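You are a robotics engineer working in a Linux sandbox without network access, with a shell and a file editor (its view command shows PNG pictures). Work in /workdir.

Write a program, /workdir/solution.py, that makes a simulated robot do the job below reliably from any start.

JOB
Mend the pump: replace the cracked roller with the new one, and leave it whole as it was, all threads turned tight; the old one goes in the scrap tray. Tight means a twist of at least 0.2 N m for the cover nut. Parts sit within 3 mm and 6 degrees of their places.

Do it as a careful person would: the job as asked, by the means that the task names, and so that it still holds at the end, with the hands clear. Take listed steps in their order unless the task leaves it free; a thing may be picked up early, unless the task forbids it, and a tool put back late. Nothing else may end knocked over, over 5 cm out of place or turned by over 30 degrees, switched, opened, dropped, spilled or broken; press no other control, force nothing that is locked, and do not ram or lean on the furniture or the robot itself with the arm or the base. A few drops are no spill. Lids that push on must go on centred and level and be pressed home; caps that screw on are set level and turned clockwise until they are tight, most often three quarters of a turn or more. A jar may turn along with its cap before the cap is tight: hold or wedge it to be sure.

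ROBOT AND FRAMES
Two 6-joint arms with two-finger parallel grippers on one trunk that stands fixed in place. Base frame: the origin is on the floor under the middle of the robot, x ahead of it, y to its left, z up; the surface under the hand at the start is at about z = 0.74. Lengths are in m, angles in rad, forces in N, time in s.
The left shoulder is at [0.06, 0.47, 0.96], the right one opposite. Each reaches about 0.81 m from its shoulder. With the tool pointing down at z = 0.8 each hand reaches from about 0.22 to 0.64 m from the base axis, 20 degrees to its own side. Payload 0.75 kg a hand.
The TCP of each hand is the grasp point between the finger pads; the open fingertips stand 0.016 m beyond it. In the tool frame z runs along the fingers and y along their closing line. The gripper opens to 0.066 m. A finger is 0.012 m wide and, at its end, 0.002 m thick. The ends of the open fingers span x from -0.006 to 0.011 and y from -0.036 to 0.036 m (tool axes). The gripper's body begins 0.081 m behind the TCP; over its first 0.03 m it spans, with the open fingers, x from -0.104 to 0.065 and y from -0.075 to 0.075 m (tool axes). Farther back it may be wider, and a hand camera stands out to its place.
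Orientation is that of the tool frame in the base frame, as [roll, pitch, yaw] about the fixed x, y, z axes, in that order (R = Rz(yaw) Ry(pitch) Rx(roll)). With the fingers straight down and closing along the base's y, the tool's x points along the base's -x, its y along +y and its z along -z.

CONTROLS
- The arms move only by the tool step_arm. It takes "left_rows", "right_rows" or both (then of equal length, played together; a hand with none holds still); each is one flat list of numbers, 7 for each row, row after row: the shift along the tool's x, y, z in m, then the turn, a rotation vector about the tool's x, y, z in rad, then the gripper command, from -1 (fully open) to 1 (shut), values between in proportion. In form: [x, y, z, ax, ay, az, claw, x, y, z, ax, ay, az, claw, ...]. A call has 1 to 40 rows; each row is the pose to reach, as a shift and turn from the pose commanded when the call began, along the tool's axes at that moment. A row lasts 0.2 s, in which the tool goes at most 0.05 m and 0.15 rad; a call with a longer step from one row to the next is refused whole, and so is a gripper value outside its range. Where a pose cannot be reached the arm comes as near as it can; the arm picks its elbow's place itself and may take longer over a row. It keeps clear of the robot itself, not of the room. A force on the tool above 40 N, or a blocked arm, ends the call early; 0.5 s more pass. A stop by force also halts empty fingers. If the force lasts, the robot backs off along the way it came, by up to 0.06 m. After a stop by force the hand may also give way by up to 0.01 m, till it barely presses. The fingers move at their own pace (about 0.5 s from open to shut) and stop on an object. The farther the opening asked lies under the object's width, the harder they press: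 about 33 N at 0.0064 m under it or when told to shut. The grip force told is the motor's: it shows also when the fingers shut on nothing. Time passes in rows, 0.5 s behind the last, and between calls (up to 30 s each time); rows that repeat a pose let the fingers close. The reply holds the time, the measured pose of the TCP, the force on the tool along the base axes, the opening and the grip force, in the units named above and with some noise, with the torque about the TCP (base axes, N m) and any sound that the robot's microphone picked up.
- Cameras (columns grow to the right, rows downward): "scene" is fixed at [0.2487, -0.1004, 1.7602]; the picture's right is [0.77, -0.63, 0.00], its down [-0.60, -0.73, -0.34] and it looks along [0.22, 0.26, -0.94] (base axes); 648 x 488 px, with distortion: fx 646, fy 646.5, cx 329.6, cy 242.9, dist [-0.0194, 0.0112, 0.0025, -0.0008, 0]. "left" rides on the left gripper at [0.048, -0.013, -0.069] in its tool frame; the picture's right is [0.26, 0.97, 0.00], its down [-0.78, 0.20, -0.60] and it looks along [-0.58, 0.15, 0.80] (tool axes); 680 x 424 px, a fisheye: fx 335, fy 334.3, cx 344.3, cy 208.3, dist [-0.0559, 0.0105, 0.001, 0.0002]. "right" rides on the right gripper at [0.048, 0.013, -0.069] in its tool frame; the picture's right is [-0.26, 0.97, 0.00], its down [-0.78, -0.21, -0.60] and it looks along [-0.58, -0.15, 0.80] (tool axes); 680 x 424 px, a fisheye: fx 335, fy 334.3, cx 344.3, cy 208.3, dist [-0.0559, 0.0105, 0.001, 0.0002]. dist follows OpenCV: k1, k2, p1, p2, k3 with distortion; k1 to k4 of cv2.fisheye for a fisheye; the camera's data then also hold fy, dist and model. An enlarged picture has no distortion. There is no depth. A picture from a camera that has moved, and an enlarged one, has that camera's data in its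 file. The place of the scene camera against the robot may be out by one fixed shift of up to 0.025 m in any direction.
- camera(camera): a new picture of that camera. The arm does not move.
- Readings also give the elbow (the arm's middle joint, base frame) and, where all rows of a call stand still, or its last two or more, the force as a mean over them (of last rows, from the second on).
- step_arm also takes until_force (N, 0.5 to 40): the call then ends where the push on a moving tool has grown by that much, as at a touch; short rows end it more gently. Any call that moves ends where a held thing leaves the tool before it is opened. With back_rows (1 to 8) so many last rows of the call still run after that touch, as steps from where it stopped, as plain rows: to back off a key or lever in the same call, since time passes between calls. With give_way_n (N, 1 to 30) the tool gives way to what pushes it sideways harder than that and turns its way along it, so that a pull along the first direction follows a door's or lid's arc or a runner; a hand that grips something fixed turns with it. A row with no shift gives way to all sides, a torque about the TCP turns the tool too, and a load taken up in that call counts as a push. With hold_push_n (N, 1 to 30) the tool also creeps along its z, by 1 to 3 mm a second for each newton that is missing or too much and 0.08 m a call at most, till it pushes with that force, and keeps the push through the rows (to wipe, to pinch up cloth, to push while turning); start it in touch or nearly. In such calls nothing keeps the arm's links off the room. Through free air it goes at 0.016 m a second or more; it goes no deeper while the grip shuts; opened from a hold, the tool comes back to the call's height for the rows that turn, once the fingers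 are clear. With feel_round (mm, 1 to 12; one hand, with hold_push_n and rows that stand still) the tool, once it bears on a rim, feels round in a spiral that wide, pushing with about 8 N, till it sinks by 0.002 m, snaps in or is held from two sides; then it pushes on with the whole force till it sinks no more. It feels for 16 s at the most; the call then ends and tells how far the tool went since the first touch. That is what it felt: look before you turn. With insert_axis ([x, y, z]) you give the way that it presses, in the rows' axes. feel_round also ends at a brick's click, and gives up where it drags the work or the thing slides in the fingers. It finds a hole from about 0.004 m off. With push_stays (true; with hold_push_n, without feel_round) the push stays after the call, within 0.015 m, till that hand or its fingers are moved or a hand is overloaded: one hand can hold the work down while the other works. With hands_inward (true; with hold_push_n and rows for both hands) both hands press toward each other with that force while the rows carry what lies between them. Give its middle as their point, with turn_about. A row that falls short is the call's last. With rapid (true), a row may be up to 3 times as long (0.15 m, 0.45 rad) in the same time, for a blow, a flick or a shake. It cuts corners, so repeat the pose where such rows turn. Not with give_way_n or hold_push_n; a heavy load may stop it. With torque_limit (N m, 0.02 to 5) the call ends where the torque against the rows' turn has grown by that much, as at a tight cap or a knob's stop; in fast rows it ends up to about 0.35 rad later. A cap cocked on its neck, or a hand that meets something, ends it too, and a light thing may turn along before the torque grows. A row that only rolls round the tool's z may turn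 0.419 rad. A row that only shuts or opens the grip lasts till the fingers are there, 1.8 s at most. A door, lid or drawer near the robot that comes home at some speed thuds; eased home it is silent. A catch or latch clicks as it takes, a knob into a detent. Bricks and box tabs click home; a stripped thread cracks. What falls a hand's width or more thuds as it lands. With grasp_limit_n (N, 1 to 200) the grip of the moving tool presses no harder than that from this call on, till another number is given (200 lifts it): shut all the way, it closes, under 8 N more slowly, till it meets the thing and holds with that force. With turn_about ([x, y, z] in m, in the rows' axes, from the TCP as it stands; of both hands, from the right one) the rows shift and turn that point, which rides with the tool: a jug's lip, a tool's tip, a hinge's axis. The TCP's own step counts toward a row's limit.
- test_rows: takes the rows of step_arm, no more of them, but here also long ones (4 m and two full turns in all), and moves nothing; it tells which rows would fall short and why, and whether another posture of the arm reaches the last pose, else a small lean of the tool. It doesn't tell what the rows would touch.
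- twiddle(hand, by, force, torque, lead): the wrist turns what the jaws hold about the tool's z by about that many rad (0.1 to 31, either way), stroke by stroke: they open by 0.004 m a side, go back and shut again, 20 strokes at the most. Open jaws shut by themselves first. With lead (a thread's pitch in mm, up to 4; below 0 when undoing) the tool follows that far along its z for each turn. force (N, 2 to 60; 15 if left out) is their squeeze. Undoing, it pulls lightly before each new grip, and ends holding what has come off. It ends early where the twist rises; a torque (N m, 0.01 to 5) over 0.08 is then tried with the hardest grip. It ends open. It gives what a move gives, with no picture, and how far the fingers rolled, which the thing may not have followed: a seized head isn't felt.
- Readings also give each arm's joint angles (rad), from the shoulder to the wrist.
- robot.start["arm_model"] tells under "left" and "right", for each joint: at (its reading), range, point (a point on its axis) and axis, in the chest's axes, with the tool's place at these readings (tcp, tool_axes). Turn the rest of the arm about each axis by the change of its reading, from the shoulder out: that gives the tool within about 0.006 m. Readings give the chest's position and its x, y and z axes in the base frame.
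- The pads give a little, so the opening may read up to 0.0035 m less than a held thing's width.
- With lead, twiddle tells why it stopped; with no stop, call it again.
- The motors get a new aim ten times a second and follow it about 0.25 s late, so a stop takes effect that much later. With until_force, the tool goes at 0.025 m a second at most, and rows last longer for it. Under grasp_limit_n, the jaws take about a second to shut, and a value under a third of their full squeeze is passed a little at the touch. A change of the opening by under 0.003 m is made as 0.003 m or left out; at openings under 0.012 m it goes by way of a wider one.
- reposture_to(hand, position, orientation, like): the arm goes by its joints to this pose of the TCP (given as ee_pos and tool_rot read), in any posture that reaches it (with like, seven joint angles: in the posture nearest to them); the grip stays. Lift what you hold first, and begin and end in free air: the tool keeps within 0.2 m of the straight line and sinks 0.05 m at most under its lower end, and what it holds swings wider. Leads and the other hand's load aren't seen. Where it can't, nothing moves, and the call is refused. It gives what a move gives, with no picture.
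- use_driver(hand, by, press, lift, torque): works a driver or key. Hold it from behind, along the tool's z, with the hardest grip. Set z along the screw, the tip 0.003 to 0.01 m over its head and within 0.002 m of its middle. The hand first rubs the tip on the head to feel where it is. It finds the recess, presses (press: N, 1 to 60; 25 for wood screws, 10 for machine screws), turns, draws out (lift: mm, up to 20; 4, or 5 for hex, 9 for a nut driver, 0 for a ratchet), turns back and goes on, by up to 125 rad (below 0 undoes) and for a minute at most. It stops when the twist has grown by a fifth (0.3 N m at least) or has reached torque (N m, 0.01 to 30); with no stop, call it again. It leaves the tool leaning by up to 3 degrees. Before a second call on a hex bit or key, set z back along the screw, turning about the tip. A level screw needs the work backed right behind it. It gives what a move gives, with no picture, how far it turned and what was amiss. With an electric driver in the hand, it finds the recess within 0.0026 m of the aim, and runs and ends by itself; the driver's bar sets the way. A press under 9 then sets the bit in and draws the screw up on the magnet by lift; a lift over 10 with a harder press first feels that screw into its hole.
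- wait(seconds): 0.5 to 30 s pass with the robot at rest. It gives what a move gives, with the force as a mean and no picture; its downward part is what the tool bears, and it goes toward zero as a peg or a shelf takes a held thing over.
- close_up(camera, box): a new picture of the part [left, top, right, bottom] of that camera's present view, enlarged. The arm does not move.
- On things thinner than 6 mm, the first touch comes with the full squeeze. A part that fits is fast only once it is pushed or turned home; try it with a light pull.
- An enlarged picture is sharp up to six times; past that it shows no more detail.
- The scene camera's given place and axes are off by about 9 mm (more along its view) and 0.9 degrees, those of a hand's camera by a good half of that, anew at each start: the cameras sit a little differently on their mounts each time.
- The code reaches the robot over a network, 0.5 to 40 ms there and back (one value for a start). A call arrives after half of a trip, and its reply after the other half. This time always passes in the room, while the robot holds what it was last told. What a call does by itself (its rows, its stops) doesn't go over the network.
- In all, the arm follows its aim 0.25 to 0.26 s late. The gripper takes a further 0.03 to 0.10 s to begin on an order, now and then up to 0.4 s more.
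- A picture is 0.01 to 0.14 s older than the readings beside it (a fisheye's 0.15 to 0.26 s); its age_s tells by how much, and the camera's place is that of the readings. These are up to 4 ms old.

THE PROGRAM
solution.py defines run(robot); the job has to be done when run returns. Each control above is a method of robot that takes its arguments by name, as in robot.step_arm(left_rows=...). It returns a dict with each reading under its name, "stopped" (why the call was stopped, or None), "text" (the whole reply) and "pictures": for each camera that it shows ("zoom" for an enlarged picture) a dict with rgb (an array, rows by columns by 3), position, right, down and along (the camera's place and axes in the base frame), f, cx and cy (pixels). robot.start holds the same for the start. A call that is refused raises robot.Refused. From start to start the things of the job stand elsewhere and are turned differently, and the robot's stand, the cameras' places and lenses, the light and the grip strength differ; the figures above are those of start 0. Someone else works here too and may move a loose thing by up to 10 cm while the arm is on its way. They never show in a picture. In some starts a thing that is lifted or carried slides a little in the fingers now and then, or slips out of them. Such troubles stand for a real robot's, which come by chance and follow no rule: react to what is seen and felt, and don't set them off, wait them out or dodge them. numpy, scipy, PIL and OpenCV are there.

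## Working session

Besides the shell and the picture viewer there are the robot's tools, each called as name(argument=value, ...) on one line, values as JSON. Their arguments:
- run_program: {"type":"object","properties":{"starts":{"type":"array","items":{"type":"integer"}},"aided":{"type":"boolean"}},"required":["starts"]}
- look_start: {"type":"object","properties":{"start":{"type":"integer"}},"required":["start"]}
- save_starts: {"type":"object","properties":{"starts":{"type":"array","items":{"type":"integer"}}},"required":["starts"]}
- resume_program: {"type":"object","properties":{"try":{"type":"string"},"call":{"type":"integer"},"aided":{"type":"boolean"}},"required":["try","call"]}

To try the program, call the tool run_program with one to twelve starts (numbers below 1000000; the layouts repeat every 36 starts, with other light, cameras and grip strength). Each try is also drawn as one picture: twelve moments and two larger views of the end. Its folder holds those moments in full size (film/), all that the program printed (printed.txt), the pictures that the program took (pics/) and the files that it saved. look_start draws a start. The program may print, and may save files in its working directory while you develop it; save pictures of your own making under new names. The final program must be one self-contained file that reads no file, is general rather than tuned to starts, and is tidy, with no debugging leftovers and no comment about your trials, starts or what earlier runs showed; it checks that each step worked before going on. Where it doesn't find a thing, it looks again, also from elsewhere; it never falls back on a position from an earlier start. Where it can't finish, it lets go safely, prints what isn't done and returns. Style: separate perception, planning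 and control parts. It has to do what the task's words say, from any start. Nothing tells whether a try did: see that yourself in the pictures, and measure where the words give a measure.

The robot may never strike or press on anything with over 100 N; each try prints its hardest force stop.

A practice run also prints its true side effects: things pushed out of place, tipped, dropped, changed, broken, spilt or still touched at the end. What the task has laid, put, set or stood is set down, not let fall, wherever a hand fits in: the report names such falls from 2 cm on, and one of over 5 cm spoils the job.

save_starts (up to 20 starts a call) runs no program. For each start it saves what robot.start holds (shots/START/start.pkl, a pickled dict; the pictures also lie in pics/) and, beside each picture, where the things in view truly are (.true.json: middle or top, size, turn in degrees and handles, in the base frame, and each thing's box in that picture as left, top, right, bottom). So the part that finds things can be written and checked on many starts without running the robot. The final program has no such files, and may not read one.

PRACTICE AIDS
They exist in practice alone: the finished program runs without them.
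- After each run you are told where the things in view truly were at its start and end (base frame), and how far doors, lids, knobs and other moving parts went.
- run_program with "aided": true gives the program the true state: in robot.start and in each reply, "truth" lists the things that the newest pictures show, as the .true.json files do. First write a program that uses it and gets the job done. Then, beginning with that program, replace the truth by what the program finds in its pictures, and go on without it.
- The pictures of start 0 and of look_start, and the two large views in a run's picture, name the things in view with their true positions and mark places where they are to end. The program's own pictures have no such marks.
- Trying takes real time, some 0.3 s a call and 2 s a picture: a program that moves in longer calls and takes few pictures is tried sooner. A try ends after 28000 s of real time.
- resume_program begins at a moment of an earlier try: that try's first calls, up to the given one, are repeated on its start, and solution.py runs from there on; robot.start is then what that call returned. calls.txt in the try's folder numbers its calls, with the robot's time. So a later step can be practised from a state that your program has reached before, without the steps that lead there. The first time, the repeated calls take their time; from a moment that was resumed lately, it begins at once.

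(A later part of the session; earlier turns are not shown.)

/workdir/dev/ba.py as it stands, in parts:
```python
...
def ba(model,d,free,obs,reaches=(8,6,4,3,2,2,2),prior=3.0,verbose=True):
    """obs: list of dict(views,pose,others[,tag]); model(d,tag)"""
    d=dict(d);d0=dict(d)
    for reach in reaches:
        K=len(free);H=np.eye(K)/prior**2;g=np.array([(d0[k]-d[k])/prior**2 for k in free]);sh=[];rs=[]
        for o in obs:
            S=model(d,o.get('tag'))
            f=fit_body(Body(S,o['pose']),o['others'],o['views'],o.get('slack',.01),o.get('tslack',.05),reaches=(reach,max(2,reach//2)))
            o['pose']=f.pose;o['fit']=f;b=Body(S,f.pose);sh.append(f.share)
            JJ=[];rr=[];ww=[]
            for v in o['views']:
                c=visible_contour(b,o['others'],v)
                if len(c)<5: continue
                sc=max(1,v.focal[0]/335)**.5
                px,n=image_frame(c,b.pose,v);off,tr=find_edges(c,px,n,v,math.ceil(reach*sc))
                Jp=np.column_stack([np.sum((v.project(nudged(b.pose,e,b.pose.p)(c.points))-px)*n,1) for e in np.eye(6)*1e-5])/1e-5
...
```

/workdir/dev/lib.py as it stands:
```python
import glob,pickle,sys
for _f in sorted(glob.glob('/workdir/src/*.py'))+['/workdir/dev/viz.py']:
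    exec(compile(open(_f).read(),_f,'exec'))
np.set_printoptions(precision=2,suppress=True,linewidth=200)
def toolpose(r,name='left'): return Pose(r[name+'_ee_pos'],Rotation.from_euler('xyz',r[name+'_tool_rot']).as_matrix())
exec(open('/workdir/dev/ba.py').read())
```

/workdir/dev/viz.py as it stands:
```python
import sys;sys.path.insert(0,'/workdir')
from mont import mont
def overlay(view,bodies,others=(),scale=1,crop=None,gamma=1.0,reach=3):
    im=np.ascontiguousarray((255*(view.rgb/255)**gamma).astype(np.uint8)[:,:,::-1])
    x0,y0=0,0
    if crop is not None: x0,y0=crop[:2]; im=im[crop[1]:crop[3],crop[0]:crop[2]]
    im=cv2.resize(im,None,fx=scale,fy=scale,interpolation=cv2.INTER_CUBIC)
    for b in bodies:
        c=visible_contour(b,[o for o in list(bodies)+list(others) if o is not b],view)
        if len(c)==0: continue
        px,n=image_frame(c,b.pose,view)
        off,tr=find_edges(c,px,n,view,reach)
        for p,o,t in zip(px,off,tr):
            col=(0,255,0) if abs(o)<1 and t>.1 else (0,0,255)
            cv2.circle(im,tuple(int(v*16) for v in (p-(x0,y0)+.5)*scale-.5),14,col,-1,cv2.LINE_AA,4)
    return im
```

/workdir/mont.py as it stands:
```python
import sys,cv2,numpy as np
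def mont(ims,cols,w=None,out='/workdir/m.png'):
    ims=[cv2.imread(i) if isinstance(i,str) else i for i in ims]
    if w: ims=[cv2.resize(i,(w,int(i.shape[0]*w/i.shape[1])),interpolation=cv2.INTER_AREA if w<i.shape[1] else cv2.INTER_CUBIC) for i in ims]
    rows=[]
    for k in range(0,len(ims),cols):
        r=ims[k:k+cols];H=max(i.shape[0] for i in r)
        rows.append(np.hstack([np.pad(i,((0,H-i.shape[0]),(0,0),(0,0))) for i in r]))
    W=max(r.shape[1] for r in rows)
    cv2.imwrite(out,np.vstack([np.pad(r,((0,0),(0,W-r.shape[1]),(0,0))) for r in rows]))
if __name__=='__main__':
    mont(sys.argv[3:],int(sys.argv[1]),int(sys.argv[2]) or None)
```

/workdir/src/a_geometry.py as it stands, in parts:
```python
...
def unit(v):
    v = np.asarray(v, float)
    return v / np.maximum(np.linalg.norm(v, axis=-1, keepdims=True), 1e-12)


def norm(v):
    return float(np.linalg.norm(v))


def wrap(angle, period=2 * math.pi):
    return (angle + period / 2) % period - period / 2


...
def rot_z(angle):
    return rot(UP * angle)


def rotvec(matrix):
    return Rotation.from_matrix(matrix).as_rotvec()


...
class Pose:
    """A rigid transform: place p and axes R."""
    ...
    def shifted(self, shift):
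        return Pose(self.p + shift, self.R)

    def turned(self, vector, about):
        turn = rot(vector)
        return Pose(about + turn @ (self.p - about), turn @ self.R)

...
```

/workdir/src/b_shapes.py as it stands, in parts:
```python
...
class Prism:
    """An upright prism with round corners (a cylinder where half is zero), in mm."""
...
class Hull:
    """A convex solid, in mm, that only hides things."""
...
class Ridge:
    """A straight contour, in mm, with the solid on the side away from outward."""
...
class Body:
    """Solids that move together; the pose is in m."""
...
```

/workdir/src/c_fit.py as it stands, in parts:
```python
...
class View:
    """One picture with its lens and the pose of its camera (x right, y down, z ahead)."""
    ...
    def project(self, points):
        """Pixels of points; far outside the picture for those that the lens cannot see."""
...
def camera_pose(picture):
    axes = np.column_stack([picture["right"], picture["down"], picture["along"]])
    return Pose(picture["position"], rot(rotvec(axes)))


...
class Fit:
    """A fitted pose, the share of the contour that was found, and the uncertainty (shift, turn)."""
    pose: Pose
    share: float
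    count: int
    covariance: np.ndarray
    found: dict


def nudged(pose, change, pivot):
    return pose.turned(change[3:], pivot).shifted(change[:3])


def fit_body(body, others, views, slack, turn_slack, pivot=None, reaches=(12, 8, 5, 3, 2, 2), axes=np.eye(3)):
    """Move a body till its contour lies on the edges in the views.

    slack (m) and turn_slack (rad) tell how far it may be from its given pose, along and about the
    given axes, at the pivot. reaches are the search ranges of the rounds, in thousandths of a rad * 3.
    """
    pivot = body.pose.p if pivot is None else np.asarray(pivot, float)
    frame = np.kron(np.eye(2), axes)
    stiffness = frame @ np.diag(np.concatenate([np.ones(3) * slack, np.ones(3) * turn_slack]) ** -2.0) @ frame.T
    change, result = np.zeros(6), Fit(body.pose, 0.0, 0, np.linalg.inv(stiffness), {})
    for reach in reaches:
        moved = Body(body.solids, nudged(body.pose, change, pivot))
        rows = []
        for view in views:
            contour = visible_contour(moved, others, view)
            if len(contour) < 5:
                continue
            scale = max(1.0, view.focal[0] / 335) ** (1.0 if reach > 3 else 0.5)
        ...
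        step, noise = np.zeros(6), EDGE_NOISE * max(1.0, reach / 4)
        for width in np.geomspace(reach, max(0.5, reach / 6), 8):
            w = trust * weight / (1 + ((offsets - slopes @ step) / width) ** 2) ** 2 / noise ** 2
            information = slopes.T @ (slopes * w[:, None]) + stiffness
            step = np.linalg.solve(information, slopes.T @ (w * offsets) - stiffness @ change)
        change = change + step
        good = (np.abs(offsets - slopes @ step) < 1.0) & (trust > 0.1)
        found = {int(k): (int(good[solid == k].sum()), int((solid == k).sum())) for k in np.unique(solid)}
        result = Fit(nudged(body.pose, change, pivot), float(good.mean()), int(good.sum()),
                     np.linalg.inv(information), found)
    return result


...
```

```bash
cd /workdir
cat >> src/b_shapes.py <<'E'


STUD_X = 82.0
PIN_RADIUS = 25.0
PINS = [(PIN_RADIUS * math.cos(a * DEG), PIN_RADIUS * math.sin(a * DEG)) for a in (270, 30, 150)]

DRIVE = [Prism("white", 6, 3, 75, half=(99, 64), fillet=6, spacing=3),
         Prism("dark", 52.9, 75, 94.8, bore=42),
         *(solid for side in (1, -1) for solid in (
             Prism("dark", 0.01, 75, 94, at=(side * 62, 0), half=(12, 7.87)),
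             Prism("dark", 11.9, 75, 94.8, at=(side * STUD_X, 0))))]
NUT = [Prism("black", 12.72, 4.6, 15.3, spacing=1)]
CAP = [Prism("red", 11.9, 0, 16.2, fillet=1.5, spacing=1)]
PLATE = [Prism("steel", 33, 0, 4, weight=0), Prism("steel", 10, 4, 21, weight=0)]
COVER = [Prism("black", 3.1, 61.2, 79.2, half=(16.76, 3.83), fillet=3.1, spacing=1)]
ROLLER = [Prism("roller", 11, 0, 30, spacing=1)]


def finger_ridges(opening):
    """The contours of the two fingertips, in the tool frame."""
    y = opening / MM / 2 - 0.07
    return [ridge for s in (1, -1) for ridge in (
        Ridge((8.24, s * y, 16), (-0.69, s * y, 16), (0, -s, 1)),
        Ridge((-1.55, s * (y + 0.1), 15), (-9.76, s * (y + 2.3), -8), (-1, -s, 0)),
        Ridge((8.94, s * (y + 2.33), 15), (12.34, s * (y + 9.59), -2), (1, s * 0.2, 1)))]


def finger_hulls(opening, margin=0.8):
    """The room that the two fingers take up, in the tool frame."""
    y, m = opening / MM / 2, margin
    tip = [(x, dy, 16 + m) for x in (-1.2 - m, 8.7 + m) for dy in (-m, 2 + m)]
    waist = [(x, dy, -22) for x in (-15 - m, 16.3 + m) for dy in (3 - m, 19 + m)]
    root = [(x, dy, z) for x in (-22, 21) for dy, z in ((5, -70), (42, -70), (42, -36), (30, -24))]
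    return [Hull([(x, s * (y + dy), z) for x, dy, z in corners])
            for s in (1, -1) for corners in (tip + waist, waist + root)]
E
cat > src/a_kin.py <<'E'


class Chain:
    """The kinematics of one arm, from the model that the robot gives."""

    def __init__(self, model, chest):
        self.used = [j for j, axis in enumerate(model["axis"]) if norm(axis) > 0]
        self.at = np.array(model["at"])[self.used]
        self.range = np.array(model["range"])[self.used]
        self.points = chest(np.array(model["point"])[self.used])
        self.axes = unit(np.array(model["axis"])[self.used] @ chest.R.T)
        self.tool = chest @ Pose(model["tcp"], rot(rotvec(np.array(model["tool_axes"]).T)))
        self.shoulder = self.points[1]
        self.reach = norm(self.points[2] - self.points[1]) + norm(self.points[4] - self.points[2])
        self.wrist_length = norm(self.tool.p - self.points[4])

    def forward(self, q):
        """The tool's pose and the Jacobian (shift, turn) at joint angles q."""
        turns = Rotation.from_rotvec(self.axes * (q - self.at)[:, None]).as_matrix()
        p, R, points, axes = np.zeros(3), np.eye(3), [], []
        for point, axis, turn in zip(self.points, self.axes, turns):
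            points.append(R @ point + p)
            axes.append(R @ axis)
            p, R = p + R @ (point - turn @ point), R @ turn
        pose = Pose(p, R) @ self.tool
        return pose, np.vstack([np.cross(axes, pose.p - np.array(points)).T, np.array(axes).T])

    def inverse(self, target, q):
        """The joint angles near q that give the pose, or come nearest to it."""
        for _ in range(30):
            pose, jacobian = self.forward(q)
            miss = difference(target, pose)
            if np.abs(miss).max() < 1e-6:
                break
            damping = 1e-7 + 0.05 * miss[:3] @ miss[:3]
            step = np.linalg.solve(jacobian.T @ jacobian + damping * np.eye(6), jacobian.T @ miss)
            q = q + step / max(1.0, np.abs(step).max() / 0.4)
        return q

    def spare_reach(self, pose):
        """How much farther from the shoulder the wrist could go."""
        return self.reach - norm(pose.p - self.wrist_length * pose.axis - self.shoulder)


def difference(a, b):
    """Shift and turn that take pose b to pose a."""
    return np.concatenate([a.p - b.p, rotvec(a.R @ b.R.T)])


def nudged(pose, change, pivot):
    return pose.turned(change[3:], pivot).shifted(change[:3])


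def spread(shift, turn, axes=np.eye(3)):
    """A covariance of shift and turn from their sizes along and about the given axes."""
    frame = np.kron(np.eye(2), axes)
    return frame @ np.diag(np.concatenate([np.ones(3) * shift, np.ones(3) * turn]) ** 2) @ frame.T
E
python3 - <<'E'
import re
f='/workdir/src/c_fit.py';s=open(f).read()
s=s.replace('''def nudged(pose, change, pivot):
    return pose.turned(change[3:], pivot).shifted(change[:3])


''','')
a=s.index('def fit_body');b=s.index('    change, result =')
s=s[:a]+'''def fit_body(body, others, views, doubt, pivot=None, reaches=(8, 5, 3, 2, 2)):
    """Move a body till its contour lies on the edges in the views.

    doubt is the covariance of its given pose at the pivot; reaches are the search ranges of the
    rounds, in pixels of a hand camera's plain picture.
    """
    pivot = body.pose.p if pivot is None else np.asarray(pivot, float)
    stiffness = np.linalg.inv(doubt)
'''+s[b:]
s=s.replace('Fit(body.pose, 0.0, 0, np.linalg.inv(stiffness), {})','Fit(body.pose, 0.0, 0, np.zeros(6), doubt, {})')
s=s.replace('''int(good.sum()),
                     np.linalg''','''int(good.sum()), change,
                     np.linalg''')
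s=s.replace('    count: int\n','    count: int\n    change: np.ndarray\n')
open(f,'w').write(s)
f='/workdir/dev/ba.py';s=open(f).read()
s=s.replace("o.get('slack',.01),o.get('tslack',.05),reaches","spread(o.get('slack',.01),o.get('tslack',.05)),reaches")
open(f,'w').write(s)
E
cat > src/d_calib.py <<'E'


# ============================================================================ perception: where the hands truly are

class Calibration:
    """A Kalman filter over the errors of both arms and cameras and the place of the pump.

    For each arm: six joint offsets, the sag of three joints and six errors of the camera's mount.
    """
    ARM = {"left": slice(0, 15), "right": slice(15, 30)}
    PUMP = slice(30, 36)
    FINGERTIP = np.array([0.0, 0.0, 10 * MM])
    LOCAL_DOUBT = spread(0.5 * MM, 0.12 * DEG)

    def __init__(self, chains):
        self.chains, self.mounts, self.pump_guess = chains, {}, Pose()
        arm = np.diag(np.array([1.5 * DEG] * 6 + [0.02] * 3 + [0.3 * MM] * 3 + [0.4 * DEG] * 3) ** 2)
        self.state, self.doubt = np.zeros(36), np.zeros((36, 36))
        for part in self.ARM.values():
            self.doubt[part, part] = arm

    def joint_errors(self, side, q, state=None):
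        values = (self.state if state is None else state)[self.ARM[side]]
        lever = self.chains[side].forward(q)[1][2]
        errors = values[:6].copy()
        errors[[1, 2, 4]] += values[6:9] * (lever[[1, 2, 4]] - np.sign(lever[[1, 2, 4]]) * (0.45, 0.3, 0))
        return errors

    def tool(self, side, q, state=None):
        return self.chains[side].forward(q + self.joint_errors(side, q, state))[0]

    def camera(self, side, q, state=None):
        values = (self.state if state is None else state)[self.ARM[side]]
        return self.tool(side, q, state) @ nudged(self.mounts[side], values[9:], self.FINGERTIP)

    def pump(self, state=None):
        return nudged(self.pump_guess, (self.state if state is None else state)[self.PUMP], self.pump_guess.p)

    def place_pump(self, pose, shift, turn):
        """Forget where the pump stood; it is now thought to stand near this pose."""
        self.pump_guess = pose
        self.state[self.PUMP], self.doubt[self.PUMP], self.doubt[:, self.PUMP] = 0, 0, 0
        self.doubt[self.PUMP, self.PUMP] = spread(np.array([shift, shift, 3 * MM]), np.array([1e-3, 1e-3, turn]))

    def expectation(self, side, q, pivot):
        """How the pump's seeming pose depends on the state, and the doubt about that pose."""
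        camera, pump = self.camera(side, q), self.pump()
        local = pump.inverse()(pivot)
        slopes = np.zeros((6, 36))
        for k in np.r_[self.ARM[side], self.PUMP]:
            state = self.state + 1e-5 * (np.arange(36) == k)
            seeming = camera @ self.camera(side, q, state).inverse() @ self.pump(state)
            slopes[:, k] = np.concatenate([seeming(local) - pivot, rotvec(seeming.R @ pump.R.T)]) / 1e-5
        return slopes, slopes @ self.doubt @ slopes.T + self.LOCAL_DOUBT

    def learn(self, slopes, expected, fit):
        gain = self.doubt @ slopes.T @ np.linalg.inv(expected)
        self.state = self.state + gain @ fit.change
        self.doubt = self.doubt - gain @ (expected - fit.covariance) @ gain.T


def fit_mount(views, opening):
    """Where the camera truly sits on the gripper, from the fingertips in its views (posed in the tool frame)."""
    fingers = Body(finger_ridges(opening))
    eye = views[0].pose
    tries = [fit_body(Body(fingers.solids, Pose(shift)), [], views, spread(5 * MM, 0.4 * DEG), eye.p,
                      (14, 10, 6, 4, 2, 2))
             for shift in [np.zeros(3)] + [eye.R @ d * 4.5 * MM for d in np.vstack([np.eye(3)[:2], -np.eye(3)[:2]])]]
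    best = max(tries, key=lambda fit: fit.count)
    return best.pose.inverse() @ eye, best
E
cat > src/g_arm.py <<'E'


# ============================================================================ control: one arm

FULL_OPENING = 0.066
SHUT = 0.0


class Arm:
    """Moves one hand to true poses, making up for the friction of its joints."""
    FRICTION = np.array([1.8, 10.0, 6.5, 2.5, 3.0, 3.0]) * 1e-3

    def __init__(self, robot, side, calibration):
        self.robot, self.side, self.calibration = robot, side, calibration
        self.chain = calibration.chains[side]
        self.friction = self.FRICTION.copy()
        self.grip = FULL_OPENING
        self.read(robot.start)
        self.aim = self.q.copy()

    def read(self, reply):
        def value(name):
            return np.array(reply[f"{self.side}_{name}"], float)

        self.reply = reply
        self.read_pose = Pose(value("ee_pos"), Rotation.from_euler("xyz", value("tool_rot")).as_matrix())
        self.q = self.chain.inverse(self.read_pose, value("joint angles")[self.chain.used])
        self.opening, self.squeeze = float(value("gripper_width")), float(value("gripper_force"))
        self.force, self.torque = value("ft_force"), value("ft_torque")

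    @property
    def pose(self):
        return self.calibration.tool(self.side, self.q)

    def joints_for(self, pose, near=None):
        """The joint readings at which the tool truly has this pose."""
        near = self.q if near is None else near
        true = self.chain.inverse(pose, near + self.calibration.joint_errors(self.side, near))
        return true - self.calibration.joint_errors(self.side, true)

    def send(self, aims, grips=None, **options):
        """Play joint aims as rows. After an early stop the aim is taken to be where the arm rests."""
        origin = self.chain.forward(self.aim)[0].inverse()
        grips = [self.grip] * len(aims) if grips is None else grips
        rows = []
        for aim, grip in zip(aims, grips):
            step = origin @ self.chain.forward(aim)[0]
            rows += [*step.p, *rotvec(step.R), np.clip(1 - 2 * grip / FULL_OPENING, -1, 1)]
        reply = self.robot.step_arm(**{f"{self.side}_rows": [round(float(x), 6) for x in rows]}, **options)
        self.read(reply)
        self.aim, self.grip = (self.q if reply["stopped"] else aims[-1]).copy(), grips[-1]
        return reply

    def line(self, target, step, start=None):
        """Joint readings along a straight line to the target, eased in and out."""
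        start, q = start or self.pose, self.q
        change = difference(target, start)
        count = max(1, math.ceil(max(norm(change[:3]) / step, norm(change[3:]) / 0.11)))
        weights = np.ones(count) if count < 3 else np.concatenate([[0.5], np.ones(count - 1), [0.5]])
        path = []
        for part in np.cumsum(weights) / weights.sum():
            q = self.joints_for(nudged(start, change * part, start.p), q)
            path.append(q)
        return path

    def against_friction(self, path, least=0.25e-3):
        """Aims that lead each joint by its friction the way that it has to go, and those ways."""
        at, ways, aims = self.q.copy(), np.zeros(6), []
        lead = np.clip(self.aim - self.q, -self.friction, self.friction)
        for q in path:
            going = np.abs(q - at) > least
            ways = np.where(going, np.sign(q - at), ways)
            at = np.where(going, q, at)
            lead = np.where(going, ways * self.friction, lead)
            aims.append(at + lead)
        return aims, ways

    def move(self, target, step=0.03, rest=2):
        """Go straight to a pose through free air."""
        before, lead = self.q, self.aim - self.q
        path = self.line(target, step)
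        aims, ways = self.against_friction(path)
        aims = aims + aims[-1:] * rest
        for first in range(0, len(aims), 40):
            if self.send(aims[first:first + 40])["stopped"]:
                return False
        if rest:
            moved = (self.q - before) * ways > 0.3e-3
            turned_back = (lead * ways < 0) & (np.abs(path[-1] - before) < 0.03)
            short = (path[-1] - self.q) * ways
            self.friction = np.clip(self.friction + 0.35 * short * turned_back, 0.3 * self.FRICTION, 2 * self.FRICTION)
            lead = np.clip(self.aim - self.q, -self.friction, self.friction)
            lead = np.where(moved, ways * self.friction, lead)
            lead = np.where((ways != 0) & ~moved, lead - 0.2 * ways * self.friction, lead)
            self.aim = self.q + lead
        return True

    def settle(self, target, within=0.4 * MM, turn=0.4 * DEG, tries=7, step=0.02):
        """Go to a pose and correct till the readings agree with it."""
        for _ in range(tries):
            miss = difference(target, self.pose)
            if norm(miss[:3]) < within and norm(miss[3:]) < turn:
                return True
            if not self.move(target, step, rest=2 if norm(miss[:3]) > 8 * MM else 1):
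                return False
        return False

    def set_grip(self, opening, rows=1, **options):
        return self.send([self.aim] * rows, [opening] * rows, **options)
E
cat > build.py <<'E'
import glob,sys
src=''.join(open(f).read() for f in sorted(glob.glob('/workdir/src/*.py')))
for f in sys.argv[1:]: src+='\n\n'+open(f).read()
open('/workdir/solution.py','w').write(src)
compile(src,'solution.py','exec')
E
cat > dev/x_base.py <<'E'
import pickle,time,traceback
np.set_printoptions(precision=2,suppress=True,linewidth=200)
LOGF=None;REC=[]
def log(*a):
    global LOGF
    LOGF=LOGF or open('log.txt','w')
    print(*a,file=LOGF,flush=True)
class X:
    def __init__(s,robot):
        s.robot=robot;st=robot.start
        M=st.get('arm_model') or pickle.load(open('/workdir/shots/0/start.pkl','rb'))['arm_model']
        chest=Pose([0,0,.96])
        s.cal=Calibration({k:Chain(M[k],chest) for k in('left','right')})
        s.L,s.R=[Arm(robot,k,s.cal) for k in('left','right')]
        s.truth=st.get('truth');s.on=set(['nut1','nut-1','cap','plate','cover'])
    def tr(s,name): return [t for t in s.truth if t['name']==name]
    def shot(s,arm,box=None,tag=''):
        r=s.robot.camera(camera=arm.side) if box is None else s.robot.close_up(camera=arm.side,box=[int(b) for b in box])
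        p=r['pictures'][arm.side if box is None else 'zoom'];s.truth=r.get('truth',s.truth)
        pose=s.cal.camera(arm.side,arm.q) if arm.side in s.cal.mounts else arm.read_pose.inverse()@camera_pose(p)
        REC.append(dict(tag=tag,pic=p,cam=(pose.p,pose.R),tool=(arm.pose.p,arm.pose.R),pump=(s.cal.pump().p,s.cal.pump().R),w=arm.opening,on=set(s.on),truth=s.truth,q=arm.q))
        return View(p,pose)
    def zoom(s,arm,pt,half,tag=''):
        v=View(s.robot.start['pictures'][arm.side] if arm.side in s.robot.start['pictures'] else pickle.load(open('/workdir/shots/0/start.pkl','rb'))['pictures'][arm.side],s.cal.camera(arm.side,arm.q))
        u=np.clip(v.project(pt),half,v.size-half)
        return s.shot(arm,[u[0]-half,u[1]-half,u[0]+half,u[1]+half],tag)
    def mount(s,arm):
        v=s.shot(arm,[180,40,510,370],'mount');m,f=fit_mount([v],arm.opening);s.cal.mounts[arm.side]=m
        log('mount',(m.p-v.pose.p)*1000,rotvec(m.R@v.pose.R.T)/DEG,f.share,f.count)
    def solids(s):
        S=list(DRIVE)
        for k in (1,-1):
            if 'nut%d'%k in s.on: S+=[x.moved(k*82,0,100) for x in NUT]
        for n,sh,z in(('cap',CAP,133),('plate',PLATE,112),('cover',COVER,95)):
            if n in s.on: S+=[x.moved(0,0,z) for x in sh]
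        return S
    def look(s,arm,reaches=(8,5,3,2,2),tag='look',extra=()):
        v=s.shot(arm,None,tag);pump=s.cal.pump();pivot=pump((0,0,.1))
        H,S=s.cal.expectation(arm.side,arm.q,pivot)
        f=fit_body(Body(s.solids(),pump),[Body(finger_hulls(arm.opening),arm.pose),*extra],[v],S,pivot,reaches)
        log('look %.2f %d'%(f.share,f.count),'change',f.change[:3]*1000,f.change[3:]/DEG,'sd',np.sqrt(np.diag(f.covariance))*[1e3,1e3,1e3,57,57,57])
        REC[-1]['fit']=(f.pose.p,f.pose.R)
        before=arm.pose
        if f.share>.5: s.cal.learn(H,S,f)
        return arm.pose@before.inverse()@f.pose
    def go(s,arm,T,**k):
        t=arm.reply['time_s'];ok=arm.settle(T,**k);d=difference(arm.pose,T)
        log('  settle',ok,'%.1fs'%(arm.reply['time_s']-t),d[:3]*1000,d[3:]/DEG,'fr',arm.friction*1000,arm.reply['stopped'])
    def say(s,arm,what):
        P=s.cal.pump().inverse()@arm.pose;r=arm.reply
        ex={k:v for k,v in r.items() if not k.startswith(('left_','right_','chest','left joints','right joints')) and k not in('text','pictures','truth','time_s','stopped')}
        log('%s t=%.1f'%(what,r['time_s']),'p',P.p*1000,'tilt',P.axis[:2]/DEG,'yaw %.1f'%(wrap(P.yaw-math.pi)/DEG),'w %.1f sq %.1f'%(arm.opening*1000,arm.squeeze),'F',arm.force,arm.torque,r['stopped'],ex)
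    def begin(s):
        t=s.tr('pump drive')[0];s.cal.place_pump(Pose(t['centre'][:2]+[.75],rot_z(t['yaw']*DEG)),5*MM,2*DEG)
        s.R.move(Pose((.3,-.35,1.08),FINGERS_DOWN),rest=0)
        s.L.move(s.at(s.cal.pump(),0,-70,300,90),rest=4);s.mount(s.L)
        s.look(s.L,(30,20,12,8,5,3,2,2))
        s.L.move(s.at(s.cal.pump(),0,-40,230,90),rest=4);s.look(s.L,(12,8,5,3,2,2))
    def at(s,P,x,y,z,yaw): return P@Pose(np.array([x,y,z])*MM,rot_z(yaw*DEG)@FINGERS_DOWN)
def run(robot):
    try: experiment(X(robot))
    except Exception: log(traceback.format_exc())
    pickle.dump(REC,open('rec.pkl','wb'))
E
cat > dev/x1.py <<'E'
def experiment(x):
    x.begin();L=x.L
    L.move(x.at(x.cal.pump(),-100,0,200,0),rest=4);P=x.look(L)
    L.set_grip(.04)
    x.go(L,x.at(P,-82,0,150,0));P=x.look(L)
    x.go(L,x.at(P,-82,0,135,0));P=x.look(L);x.zoom(L,P((-.082,0,.11)),110,'above')
    x.go(L,x.at(P,-82,0,118,0),step=.005);P=x.look(L);x.say(L,'down')
    L.set_grip(0,grasp_limit_n=15);x.say(L,'grip');x.zoom(L,P((-.082,0,.11)),110,'grip')
    r=x.robot.close_up(camera='scene',box=[200,170,330,300])
    for i in range(5):
        r=x.robot.twiddle(hand='left',by=-6.28,lead=-1.0,force=20,**(dict(torque=.6) if i==0 else {}));L.read(r);x.say(L,'twiddle')
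        if i==0: log(r['text'])
        x.zoom(L,P((-.082,0,.11)),110,'tw');log([t for t in x.tr('cover nut')])
        if L.squeeze>3: break
    L.aim=L.q.copy();L.grip=0 if L.squeeze>3 else L.opening
    L.move(L.pose.shifted(UP*.03),step=.005);x.say(L,'up');x.zoom(L,L.pose((0,0,.01)),110,'up');x.look(L)
E
python3 build.py dev/x_base.py dev/x1.py
```

```text
(no output)
```

run_program(starts=[0], aided=true)

```text
start 0: the program ran to its end; ended at 92 s after 44 calls; force stops 0; side effects: none; picture: runs/007_start0/film.png
truly, at the start (base frame, m): pump drive middle [0.398, 0.117, 0.821], turned -95.0 degrees; roller middle [0.555, 0.234, 0.765], turned 161.0 degrees; roller middle [0.409, 0.094, 0.847], turned -95.0 degrees; roller plate middle [0.398, 0.117, 0.872], turned -95.0 degrees; pump cover middle [0.398, 0.117, 0.884], turned -95.0 degrees; shaft cap middle [0.398, 0.117, 0.891], turned -95.0 degrees; cover nut middle [0.406, 0.198, 0.858], turned -95.0 degrees; cover nut middle [0.391, 0.035, 0.858], turned -95.0 degrees; cracked roller middle [0.373, 0.119, 0.847], turned -95.0 degrees; scrap top [0.528, -0.071, 0.754], turned -92.0 degrees; blue kit board middle [0.435, 0.162, 0.745], turned -92.0 degrees; sample label middle [0.536, -0.235, 0.815], turned -90.0 degrees; scrap tray middle [0.528, -0.071, 0.763], turned -92.0 degrees; brown mailer left inner wall middle [0.415, -0.331, 0.741], turned to 0.0 degrees (shut 90.0, open 0.0); label feeder middle [0.571, -0.235, 0.777], turned -90.0 degrees
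truly, at the end (base frame, m): pump drive middle [0.399, 0.117, 0.821], turned -96.0 degrees; roller middle [0.555, 0.234, 0.765], turned 161.0 degrees; roller middle [0.409, 0.094, 0.847], turned -96.0 degrees; roller middle [0.413, 0.137, 0.847], turned -96.0 degrees; roller plate middle [0.399, 0.117, 0.872], turned -96.0 degrees; pump cover middle [0.4, 0.117, 0.884], turned -96.0 degrees; shaft cap middle [0.399, 0.117, 0.891], turned -96.0 degrees; cover nut middle [0.408, 0.198, 0.858], turned -1.0 degrees; cover nut middle [0.391, 0.035, 0.858], turned -96.0 degrees; cracked roller middle [0.374, 0.12, 0.847], turned -96.0 degrees; scrap top [0.528, -0.071, 0.754], turned -92.0 degrees; blue kit board middle [0.435, 0.162, 0.745], turned -92.0 degrees; brown mailer left front ear middle [0.318, -0.405, 0.741], turned to -0.0 degrees (shut 90.0, open 0.0); scrap tray middle [0.528, -0.071, 0.763], turned -92.0 degrees; brown mailer left wall top middle [0.415, -0.365, 0.741], turned to 0.0 degrees (shut 90.0, open 0.0); brown mailer left inner wall middle [0.415, -0.331, 0.741], turned to 0.0 degrees (shut 90.0, open 0.0)
truly, parts that move: brown mailer left inner wall turns from 90 (shut) to 0 (open) degrees: 0 at the start, 0 to 0 on the way, 0 at the end; brown mailer left front ear turns from 90 (shut) to 0 (open) degrees: -0 at the start, -0 to -0 on the way, -0 at the end; brown mailer left wall top turns from 90 (shut) to 0 (open) degrees: 0 at the start, 0 to 0 on the way, 0 at the end; brown mailer left outer wall turns from 90 (shut) to 0 (open) degrees: 0 at the start, 0 to 0 on the way, 0 at the end
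```

```bash
cd /workdir; cut -c1-420 $(ls -d runs/*|tail -1)/log.txt | grep -v '^right_\|^chest\|^left_'
```

```text
mount [-0.19 -1.88 -2.45] [ 0.09  0.07 -0.11] 1.0 134
look 0.93 715 change [-8.19  5.97 -3.  ] [ 0.39  2.98 -1.51] sd [0.09 0.06 0.21 0.08 0.08 0.07]
look 0.91 627 change [-0.27 -0.05  0.66] [-0.05  0.02 -0.06] sd [0.07 0.05 0.14 0.05 0.05 0.05]
look 0.87 660 change [-1.83  0.59  0.48] [-0.34  0.01 -0.16] sd [0.04 0.1  0.12 0.06 0.05 0.04]
  settle False 7.3s [-0.3   0.73  0.21] [0.17 0.09 0.32] fr [ 2.22 10.95  7.27  1.41  3.44  3.32] None
look 0.90 559 change [ 0.2  -0.15  0.14] [-0.03 -0.01 -0.07] sd [0.04 0.07 0.08 0.05 0.04 0.04]
  settle False 6.7s [ 0.57 -0.65  0.01] [0.07 0.3  0.04] fr [ 2.32 13.59  7.66  1.96  3.5   3.16] None
look 0.89 492 change [ 0.23 -0.27  0.73] [-0.06  0.05 -0.06] sd [0.04 0.07 0.08 0.05 0.05 0.04]
  settle True 2.1s [ 0.14  0.23 -0.09] [ 0.1   0.04 -0.04] fr [ 2.37 13.59  8.14  1.96  3.5   3.16] None
look 0.86 396 change [-0.21 -0.17 -0.16] [ 0.02 -0.02 -0.11] sd [0.05 0.08 0.08 0.06 0.06 0.04]
down t=28.5 p [-82.19   0.38 118.38] tilt [-0.04 -0.09] yaw -0.1 w 40.1 sq 0.1 F [ 0.5 -0.6  0.3] [ 0.09  0.1  -0.02] None {}
grip t=30.1 p [-82.67   0.23 116.97] tilt [-0.03 -0.09] yaw 0.0 w 24.7 sq 12.9 F [-0.7 -0.4 10.1] [0.09 0.13 0.01] None {}
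twiddle t=79.2 p [-85.28  -5.72 149.97] tilt [-1.27 -2.23] yaw 59.4 w 66.0 sq 0.2 F [-4.   2.8  1. ] [-0.1  -0.09 -0.13] the force on the tool changed by as much as was asked; the commanded pose is now the measured one {'fingers rolled': -1.606, 'strokes': 3}
time_s: 79.2
stopped: the force on the tool changed by as much as was asked; the commanded pose is now the measured one
fingers rolled: -1.606
strokes: 3
[{'name': 'cover nut', 'centre': [0.408, 0.198, 0.858], 'size': [0.026, 0.026, 0.016], 'yaw': -1.0, 'tilt': 0, 'foot_top_z': [0.85, 0.866]}, {'name': 'cover nut', 'centre': [0.391, 0.035, 0.858], 'size': [0.026, 0.026, 0.016], 'yaw': -96.0, 'tilt': 0, 'foot_top_z': [0.85, 0.866]}]
twiddle t=83.4 p [-84.96  -4.89 150.28] tilt [-1.21 -2.16] yaw 60.3 w 0.0 sq 0.1 F [-0.3  1.6  0.1] [ 0.08  0.06 -0.04] the jaws are shut, and hold nothing {'fingers rolled': 0.0, 'strokes': 0}
[{'name': 'cover nut', 'centre': [0.408, 0.198, 0.858], 'size': [0.026, 0.026, 0.016], 'yaw': -1.0, 'tilt': 0, 'foot_top_z': [0.85, 0.866]}, {'name': 'cover nut', 'centre': [0.391, 0.035, 0.858], 'size': [0.026, 0.026, 0.016], 'yaw': -96.0, 'tilt': 0, 'foot_top_z': [0.85, 0.866]}]
twiddle t=85.5 p [-84.88  -4.69 150.38] tilt [-1.21 -2.16] yaw 60.3 w 0.0 sq 0.0 F [-1.   0.  -0.6] [0.05 0.04 0.02] the jaws are shut, and hold nothing {'fingers rolled': 0.0, 'strokes': 0}
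[{'name': 'cover nut', 'centre': [0.408, 0.198, 0.858], 'size': [0.026, 0.026, 0.016], 'yaw': -1.0, 'tilt': 0, 'foot_top_z': [0.85, 0.866]}, {'name': 'cover nut', 'centre': [0.391, 0.035, 0.858], 'size': [0.026, 0.026, 0.016], 'yaw': -96.0, 'tilt': 0, 'foot_top_z': [0.85, 0.866]}]
twiddle t=87.5 p [-84.79  -4.58 150.39] tilt [-1.1  -2.09] yaw 60.3 w 0.0 sq 0.0 F [-0.6  0.4  0.9] [ 0.04  0.04 -0.01] the jaws are shut, and hold nothing {'fingers rolled': 0.0, 'strokes': 0}
[{'name': 'cover nut', 'centre': [0.408, 0.198, 0.858], 'size': [0.026, 0.026, 0.016], 'yaw': -1.0, 'tilt': 0, 'foot_top_z': [0.85, 0.866]}, {'name': 'cover nut', 'centre': [0.391, 0.035, 0.858], 'size': [0.026, 0.026, 0.016], 'yaw': -96.0, 'tilt': 0, 'foot_top_z': [0.85, 0.866]}]
twiddle t=89.6 p [-84.81  -4.38 150.49] tilt [-1.1  -2.09] yaw 60.3 w 0.0 sq 0.1 F [-0.1  0.7 -0.1] [ 0.02  0.03 -0.02] the jaws are shut, and hold nothing {'fingers rolled': 0.0, 'strokes': 0}
[{'name': 'cover nut', 'centre': [0.408, 0.198, 0.858], 'size': [0.026, 0.026, 0.016], 'yaw': -1.0, 'tilt': 0, 'foot_top_z': [0.85, 0.866]}, {'name': 'cover nut', 'centre': [0.391, 0.035, 0.858], 'size': [0.026, 0.026, 0.016], 'yaw': -96.0, 'tilt': 0, 'foot_top_z': [0.85, 0.866]}]
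up t=92.2 p [-84.39  -3.57 178.18] tilt [-1.04 -1.99] yaw 60.3 w 0.0 sq 0.1 F [-0.3 -1.  -2.4] [-0.05 -0.07  0.02] None {}
look 0.89 317 change [0.63 0.21 0.05] [ 0.04 -0.07 -0.35] sd [0.07 0.06 0.18 0.08 0.11 0.06]
```

```bash
cd /workdir/runs/007_start0; ls film pics | tr '\n' ' '; tail -22 calls.txt | cut -c1-200; python3 /workdir/mont.py 3 560 $(ls pics/*zoom.png | sed -n '2,5p') $(ls film/* | sed -n '6p;9p')
```

```text
film: 00_0s.png 01_7s.png 02_12s.png 03_12s.png 04_18s.png 05_24s.png 06_30s.png 07_79s.png 08_85s.png 09_85s.png 10_92s.png 11_92s.png  pics: 000_left.json 000_left.png 000_right.json 000_right.png 000_scene.json 000_scene.png 003_zoom.json 003_zoom.png 004_left.json 004_left.png 007_left.json 007_left.png 009_left.json 009_left.png 020_left.json 020_left.png 029_left.json 029_left.png 030_zoom.json 030_zoom.png 032_left.json 032_left.png 035_zoom.json 035_zoom.png 036_zoom.json 036_zoom.png 039_zoom.json 039_zoom.png 041_zoom.json 041_zoom.png 044_zoom.json 044_zoom.png 046_zoom.json 046_zoom.png 048_zoom.json 048_zoom.png 051_zoom.json 051_zoom.png 052_left.json 052_left.png 23 25.5 s step_arm
24 26.4 s step_arm
25 26.5 s camera
26 26.6 s close_up
27 28.5 s step_arm
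28 28.5 s camera
29 30.1 s step_arm
30 30.1 s close_up
31 30.2 s close_up
32 79.2 s twiddle
33 79.2 s close_up
34 83.4 s twiddle
35 83.4 s close_up
36 85.5 s twiddle
37 85.5 s close_up
38 87.5 s twiddle
39 87.6 s close_up
40 89.6 s twiddle
41 89.6 s close_up
42 92.2 s step_arm
43 92.2 s close_up
44 92.3 s camera
```

View /workdir/m.png

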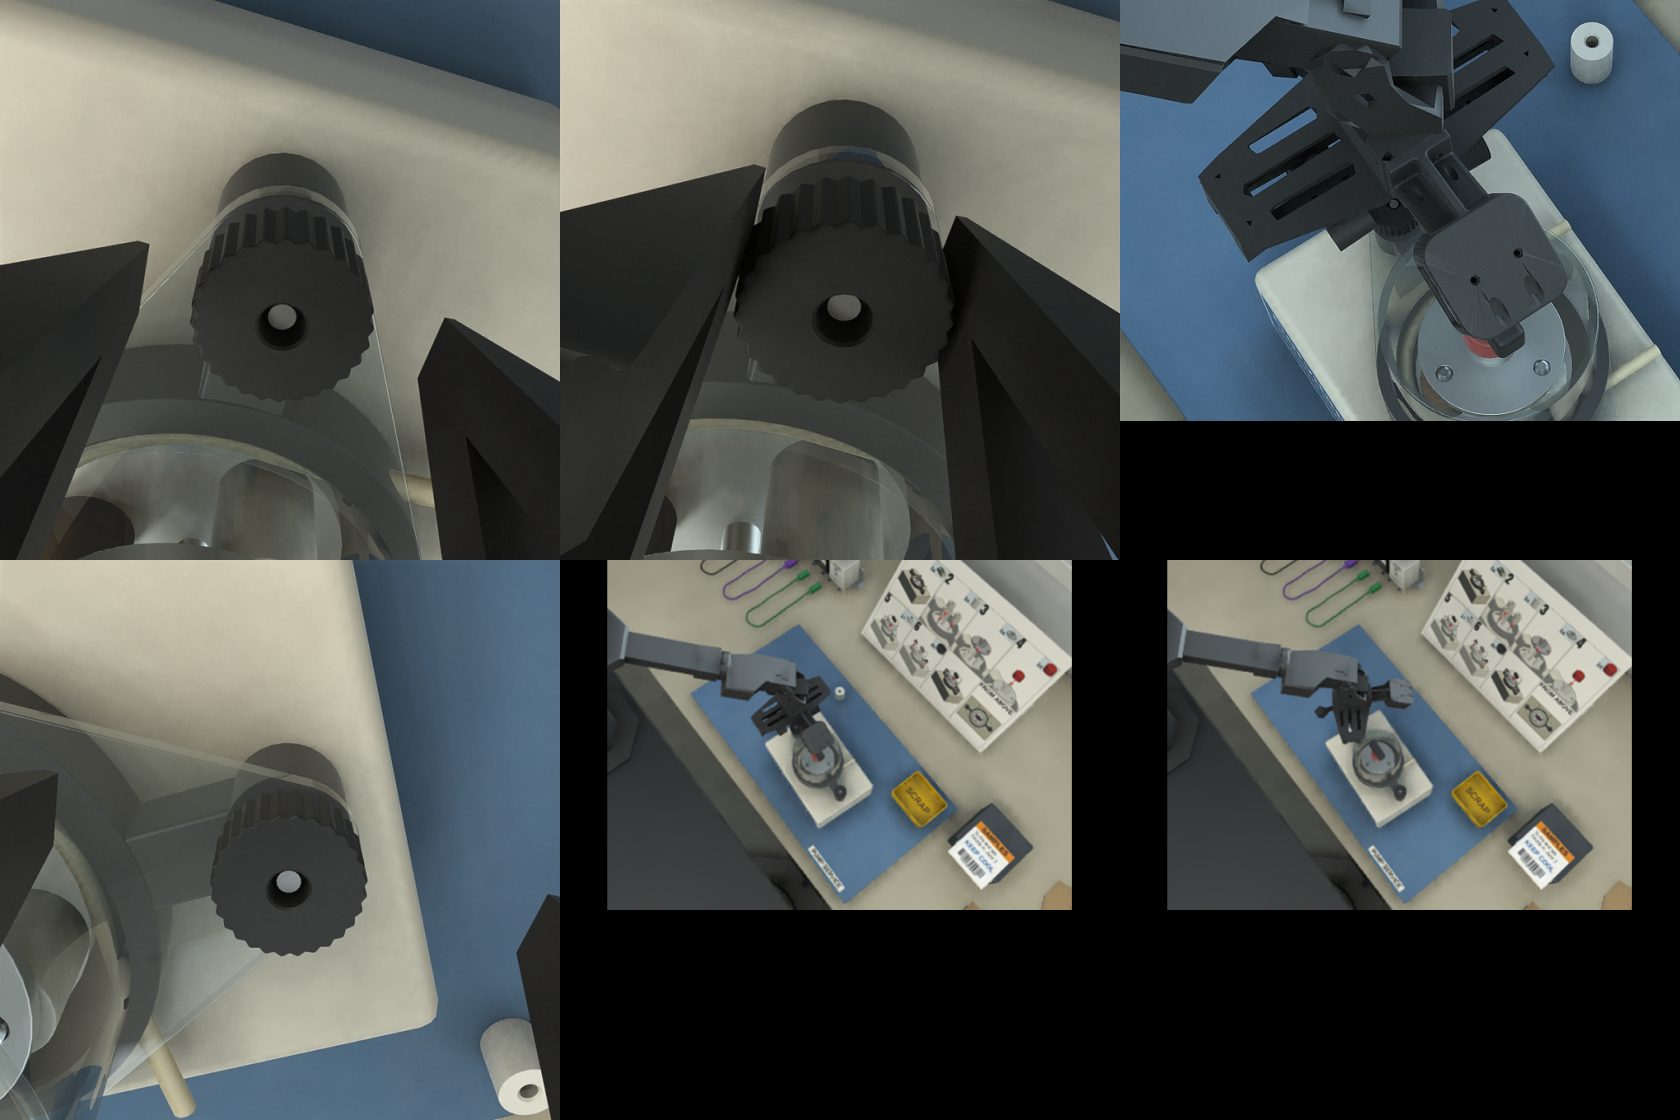

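```bash
cd /workdir
cat >> dev/x_base.py <<'E'
def save_state(x,name):
    pickle.dump(dict(state=x.cal.state,doubt=x.cal.doubt,guess=(x.cal.pump_guess.p,x.cal.pump_guess.R),mounts={k:(m.p,m.R) for k,m in x.cal.mounts.items()},arms=[(a.aim,a.grip,a.friction) for a in (x.L,x.R)],on=x.on,mem=getattr(x,'mem',{})),open(name+'.pkl','wb'))
    log('STATE',name,'call',x.robot._n)
def load_state(x,path):
    d=pickle.load(open('/workdir/runs/'+path+'.pkl','rb'));x.cal.state,x.cal.doubt,x.cal.pump_guess=d['state'],d['doubt'],Pose(*d['guess']);x.cal.mounts={k:Pose(*m) for k,m in d['mounts'].items()};x.on=d['on'];x.mem=d['mem']
    for a,v in zip((x.L,x.R),d['arms']): a.aim,a.grip,a.friction=v
E
sed -i 's/log(.STATE.,name,.call.,x.robot._n)/log("STATE",name,"t",x.L.reply["time_s"])/' dev/x_base.py
cat > dev/x2.py <<'E'
def experiment(x):
    x.begin();L=x.L
    sc=x.robot.start['pictures']['scene'];sv=View(sc)
    p=np.array([.48,.15,1.12]);d=unit(p-sv.pose.p);z=unit(np.cross(np.cross(d,[.7,-.7,0]),d))
    L.set_grip(.026)
    for k,xa in enumerate([-d,np.cross(d,z)]):
        L.move(Pose(p,np.column_stack([xa,np.cross(z,xa),z])),rest=4)
        u=sv.project(L.pose((0,0,-.05)));r=x.robot.close_up(camera='scene',box=[int(u[0]-120),int(u[1]-90),int(u[0]+120),int(u[1]+90)])
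        REC.append(dict(tag='profile',pic=r['pictures']['zoom'],tool=(L.pose.p,L.pose.R)))
    P=x.cal.pump();L.move(x.at(P,-100,0,250,0),rest=0)
    L.set_grip(0)
    x.go(L,x.at(P,-82,0,150,0),tries=2);P=x.look(L)
    x.go(L,x.at(P,-85,45,100,0),tries=3);P=x.look(L)
    T=x.at(P,-85,45,100,0)
    for z in range(98,84,-2):
        L.send([L.joints_for(x.at(P,-85,45,z,0))+[0,.009,0,0,0,0]]*2);x.say(L,'z%d'%z)
    x.look(L)
    L.move(x.at(P,-85,45,150,0));L.set_grip(.036)
    x.go(L,x.at(P,-82,0,140,0),tries=3);P=x.look(L)
    x.go(L,x.at(P,-82,0,122,0),step=.005);x.say(L,'down')
    L.set_grip(.036,rows=5);x.say(L,'wait');P=x.look(L)
    save_state(x,'nut')
E
python3 build.py dev/x_base.py dev/x2.py
```

```text
(no output)
```

run_program(starts=[0], aided=true)

```text
start 0: the program ran to its end; ended at 53 s after 43 calls; force stops 0; side effects: none; picture: runs/008_start0/film.png
truly, at the start (base frame, m): pump drive middle [0.398, 0.117, 0.821], turned -95.0 degrees; roller middle [0.555, 0.234, 0.765], turned 161.0 degrees; roller middle [0.409, 0.094, 0.847], turned -95.0 degrees; roller plate middle [0.398, 0.117, 0.872], turned -95.0 degrees; pump cover middle [0.398, 0.117, 0.884], turned -95.0 degrees; shaft cap middle [0.398, 0.117, 0.891], turned -95.0 degrees; cover nut middle [0.406, 0.198, 0.858], turned -95.0 degrees; cover nut middle [0.391, 0.035, 0.858], turned -95.0 degrees; cracked roller middle [0.373, 0.119, 0.847], turned -95.0 degrees; scrap top [0.528, -0.071, 0.754], turned -92.0 degrees; blue kit board middle [0.435, 0.162, 0.745], turned -92.0 degrees; sample label middle [0.536, -0.235, 0.815], turned -90.0 degrees; scrap tray middle [0.528, -0.071, 0.763], turned -92.0 degrees; brown mailer left inner wall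 middle [0.415, -0.331, 0.741], turned to 0.0 degrees (shut 90.0, open 0.0); label feeder middle [0.571, -0.235, 0.777], turned -90.0 degrees
truly, at the end (base frame, m): pump drive middle [0.398, 0.117, 0.821], turned -95.0 degrees; roller middle [0.555, 0.234, 0.765], turned 161.0 degrees; roller middle [0.409, 0.094, 0.847], turned -95.0 degrees; roller middle [0.413, 0.137, 0.847], turned -95.0 degrees; roller plate middle [0.398, 0.117, 0.872], turned -95.0 degrees; pump cover middle [0.398, 0.117, 0.884], turned -95.0 degrees; shaft cap middle [0.398, 0.117, 0.891], turned -95.0 degrees; cover nut middle [0.406, 0.198, 0.858], turned -95.0 degrees; cover nut middle [0.391, 0.035, 0.858], turned -95.0 degrees; cracked roller middle [0.373, 0.119, 0.847], turned -95.0 degrees; scrap top [0.528, -0.071, 0.754], turned -92.0 degrees; blue kit board middle [0.435, 0.162, 0.745], turned -92.0 degrees; scrap tray middle [0.528, -0.071, 0.763], turned -92.0 degrees; brown mailer left front ear middle [0.318, -0.405, 0.741], turned to -0.0 degrees (shut 90.0, open 0.0); brown mailer left wall top middle [0.415, -0.365, 0.741], turned to 0.0 degrees (shut 90.0, open 0.0); brown mailer left inner wall middle [0.415, -0.331, 0.741], turned to 0.0 degrees (shut 90.0, open 0.0)
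truly, parts that move: brown mailer left inner wall turns from 90 (shut) to 0 (open) degrees: 0 at the start, 0 to 0 on the way, 0 at the end; brown mailer left front ear turns from 90 (shut) to 0 (open) degrees: -0 at the start, -0 to -0 on the way, -0 at the end; brown mailer left wall top turns from 90 (shut) to 0 (open) degrees: 0 at the start, 0 to 0 on the way, 0 at the end; brown mailer left outer wall turns from 90 (shut) to 0 (open) degrees: 0 at the start, 0 to 0 on the way, 0 at the end
```

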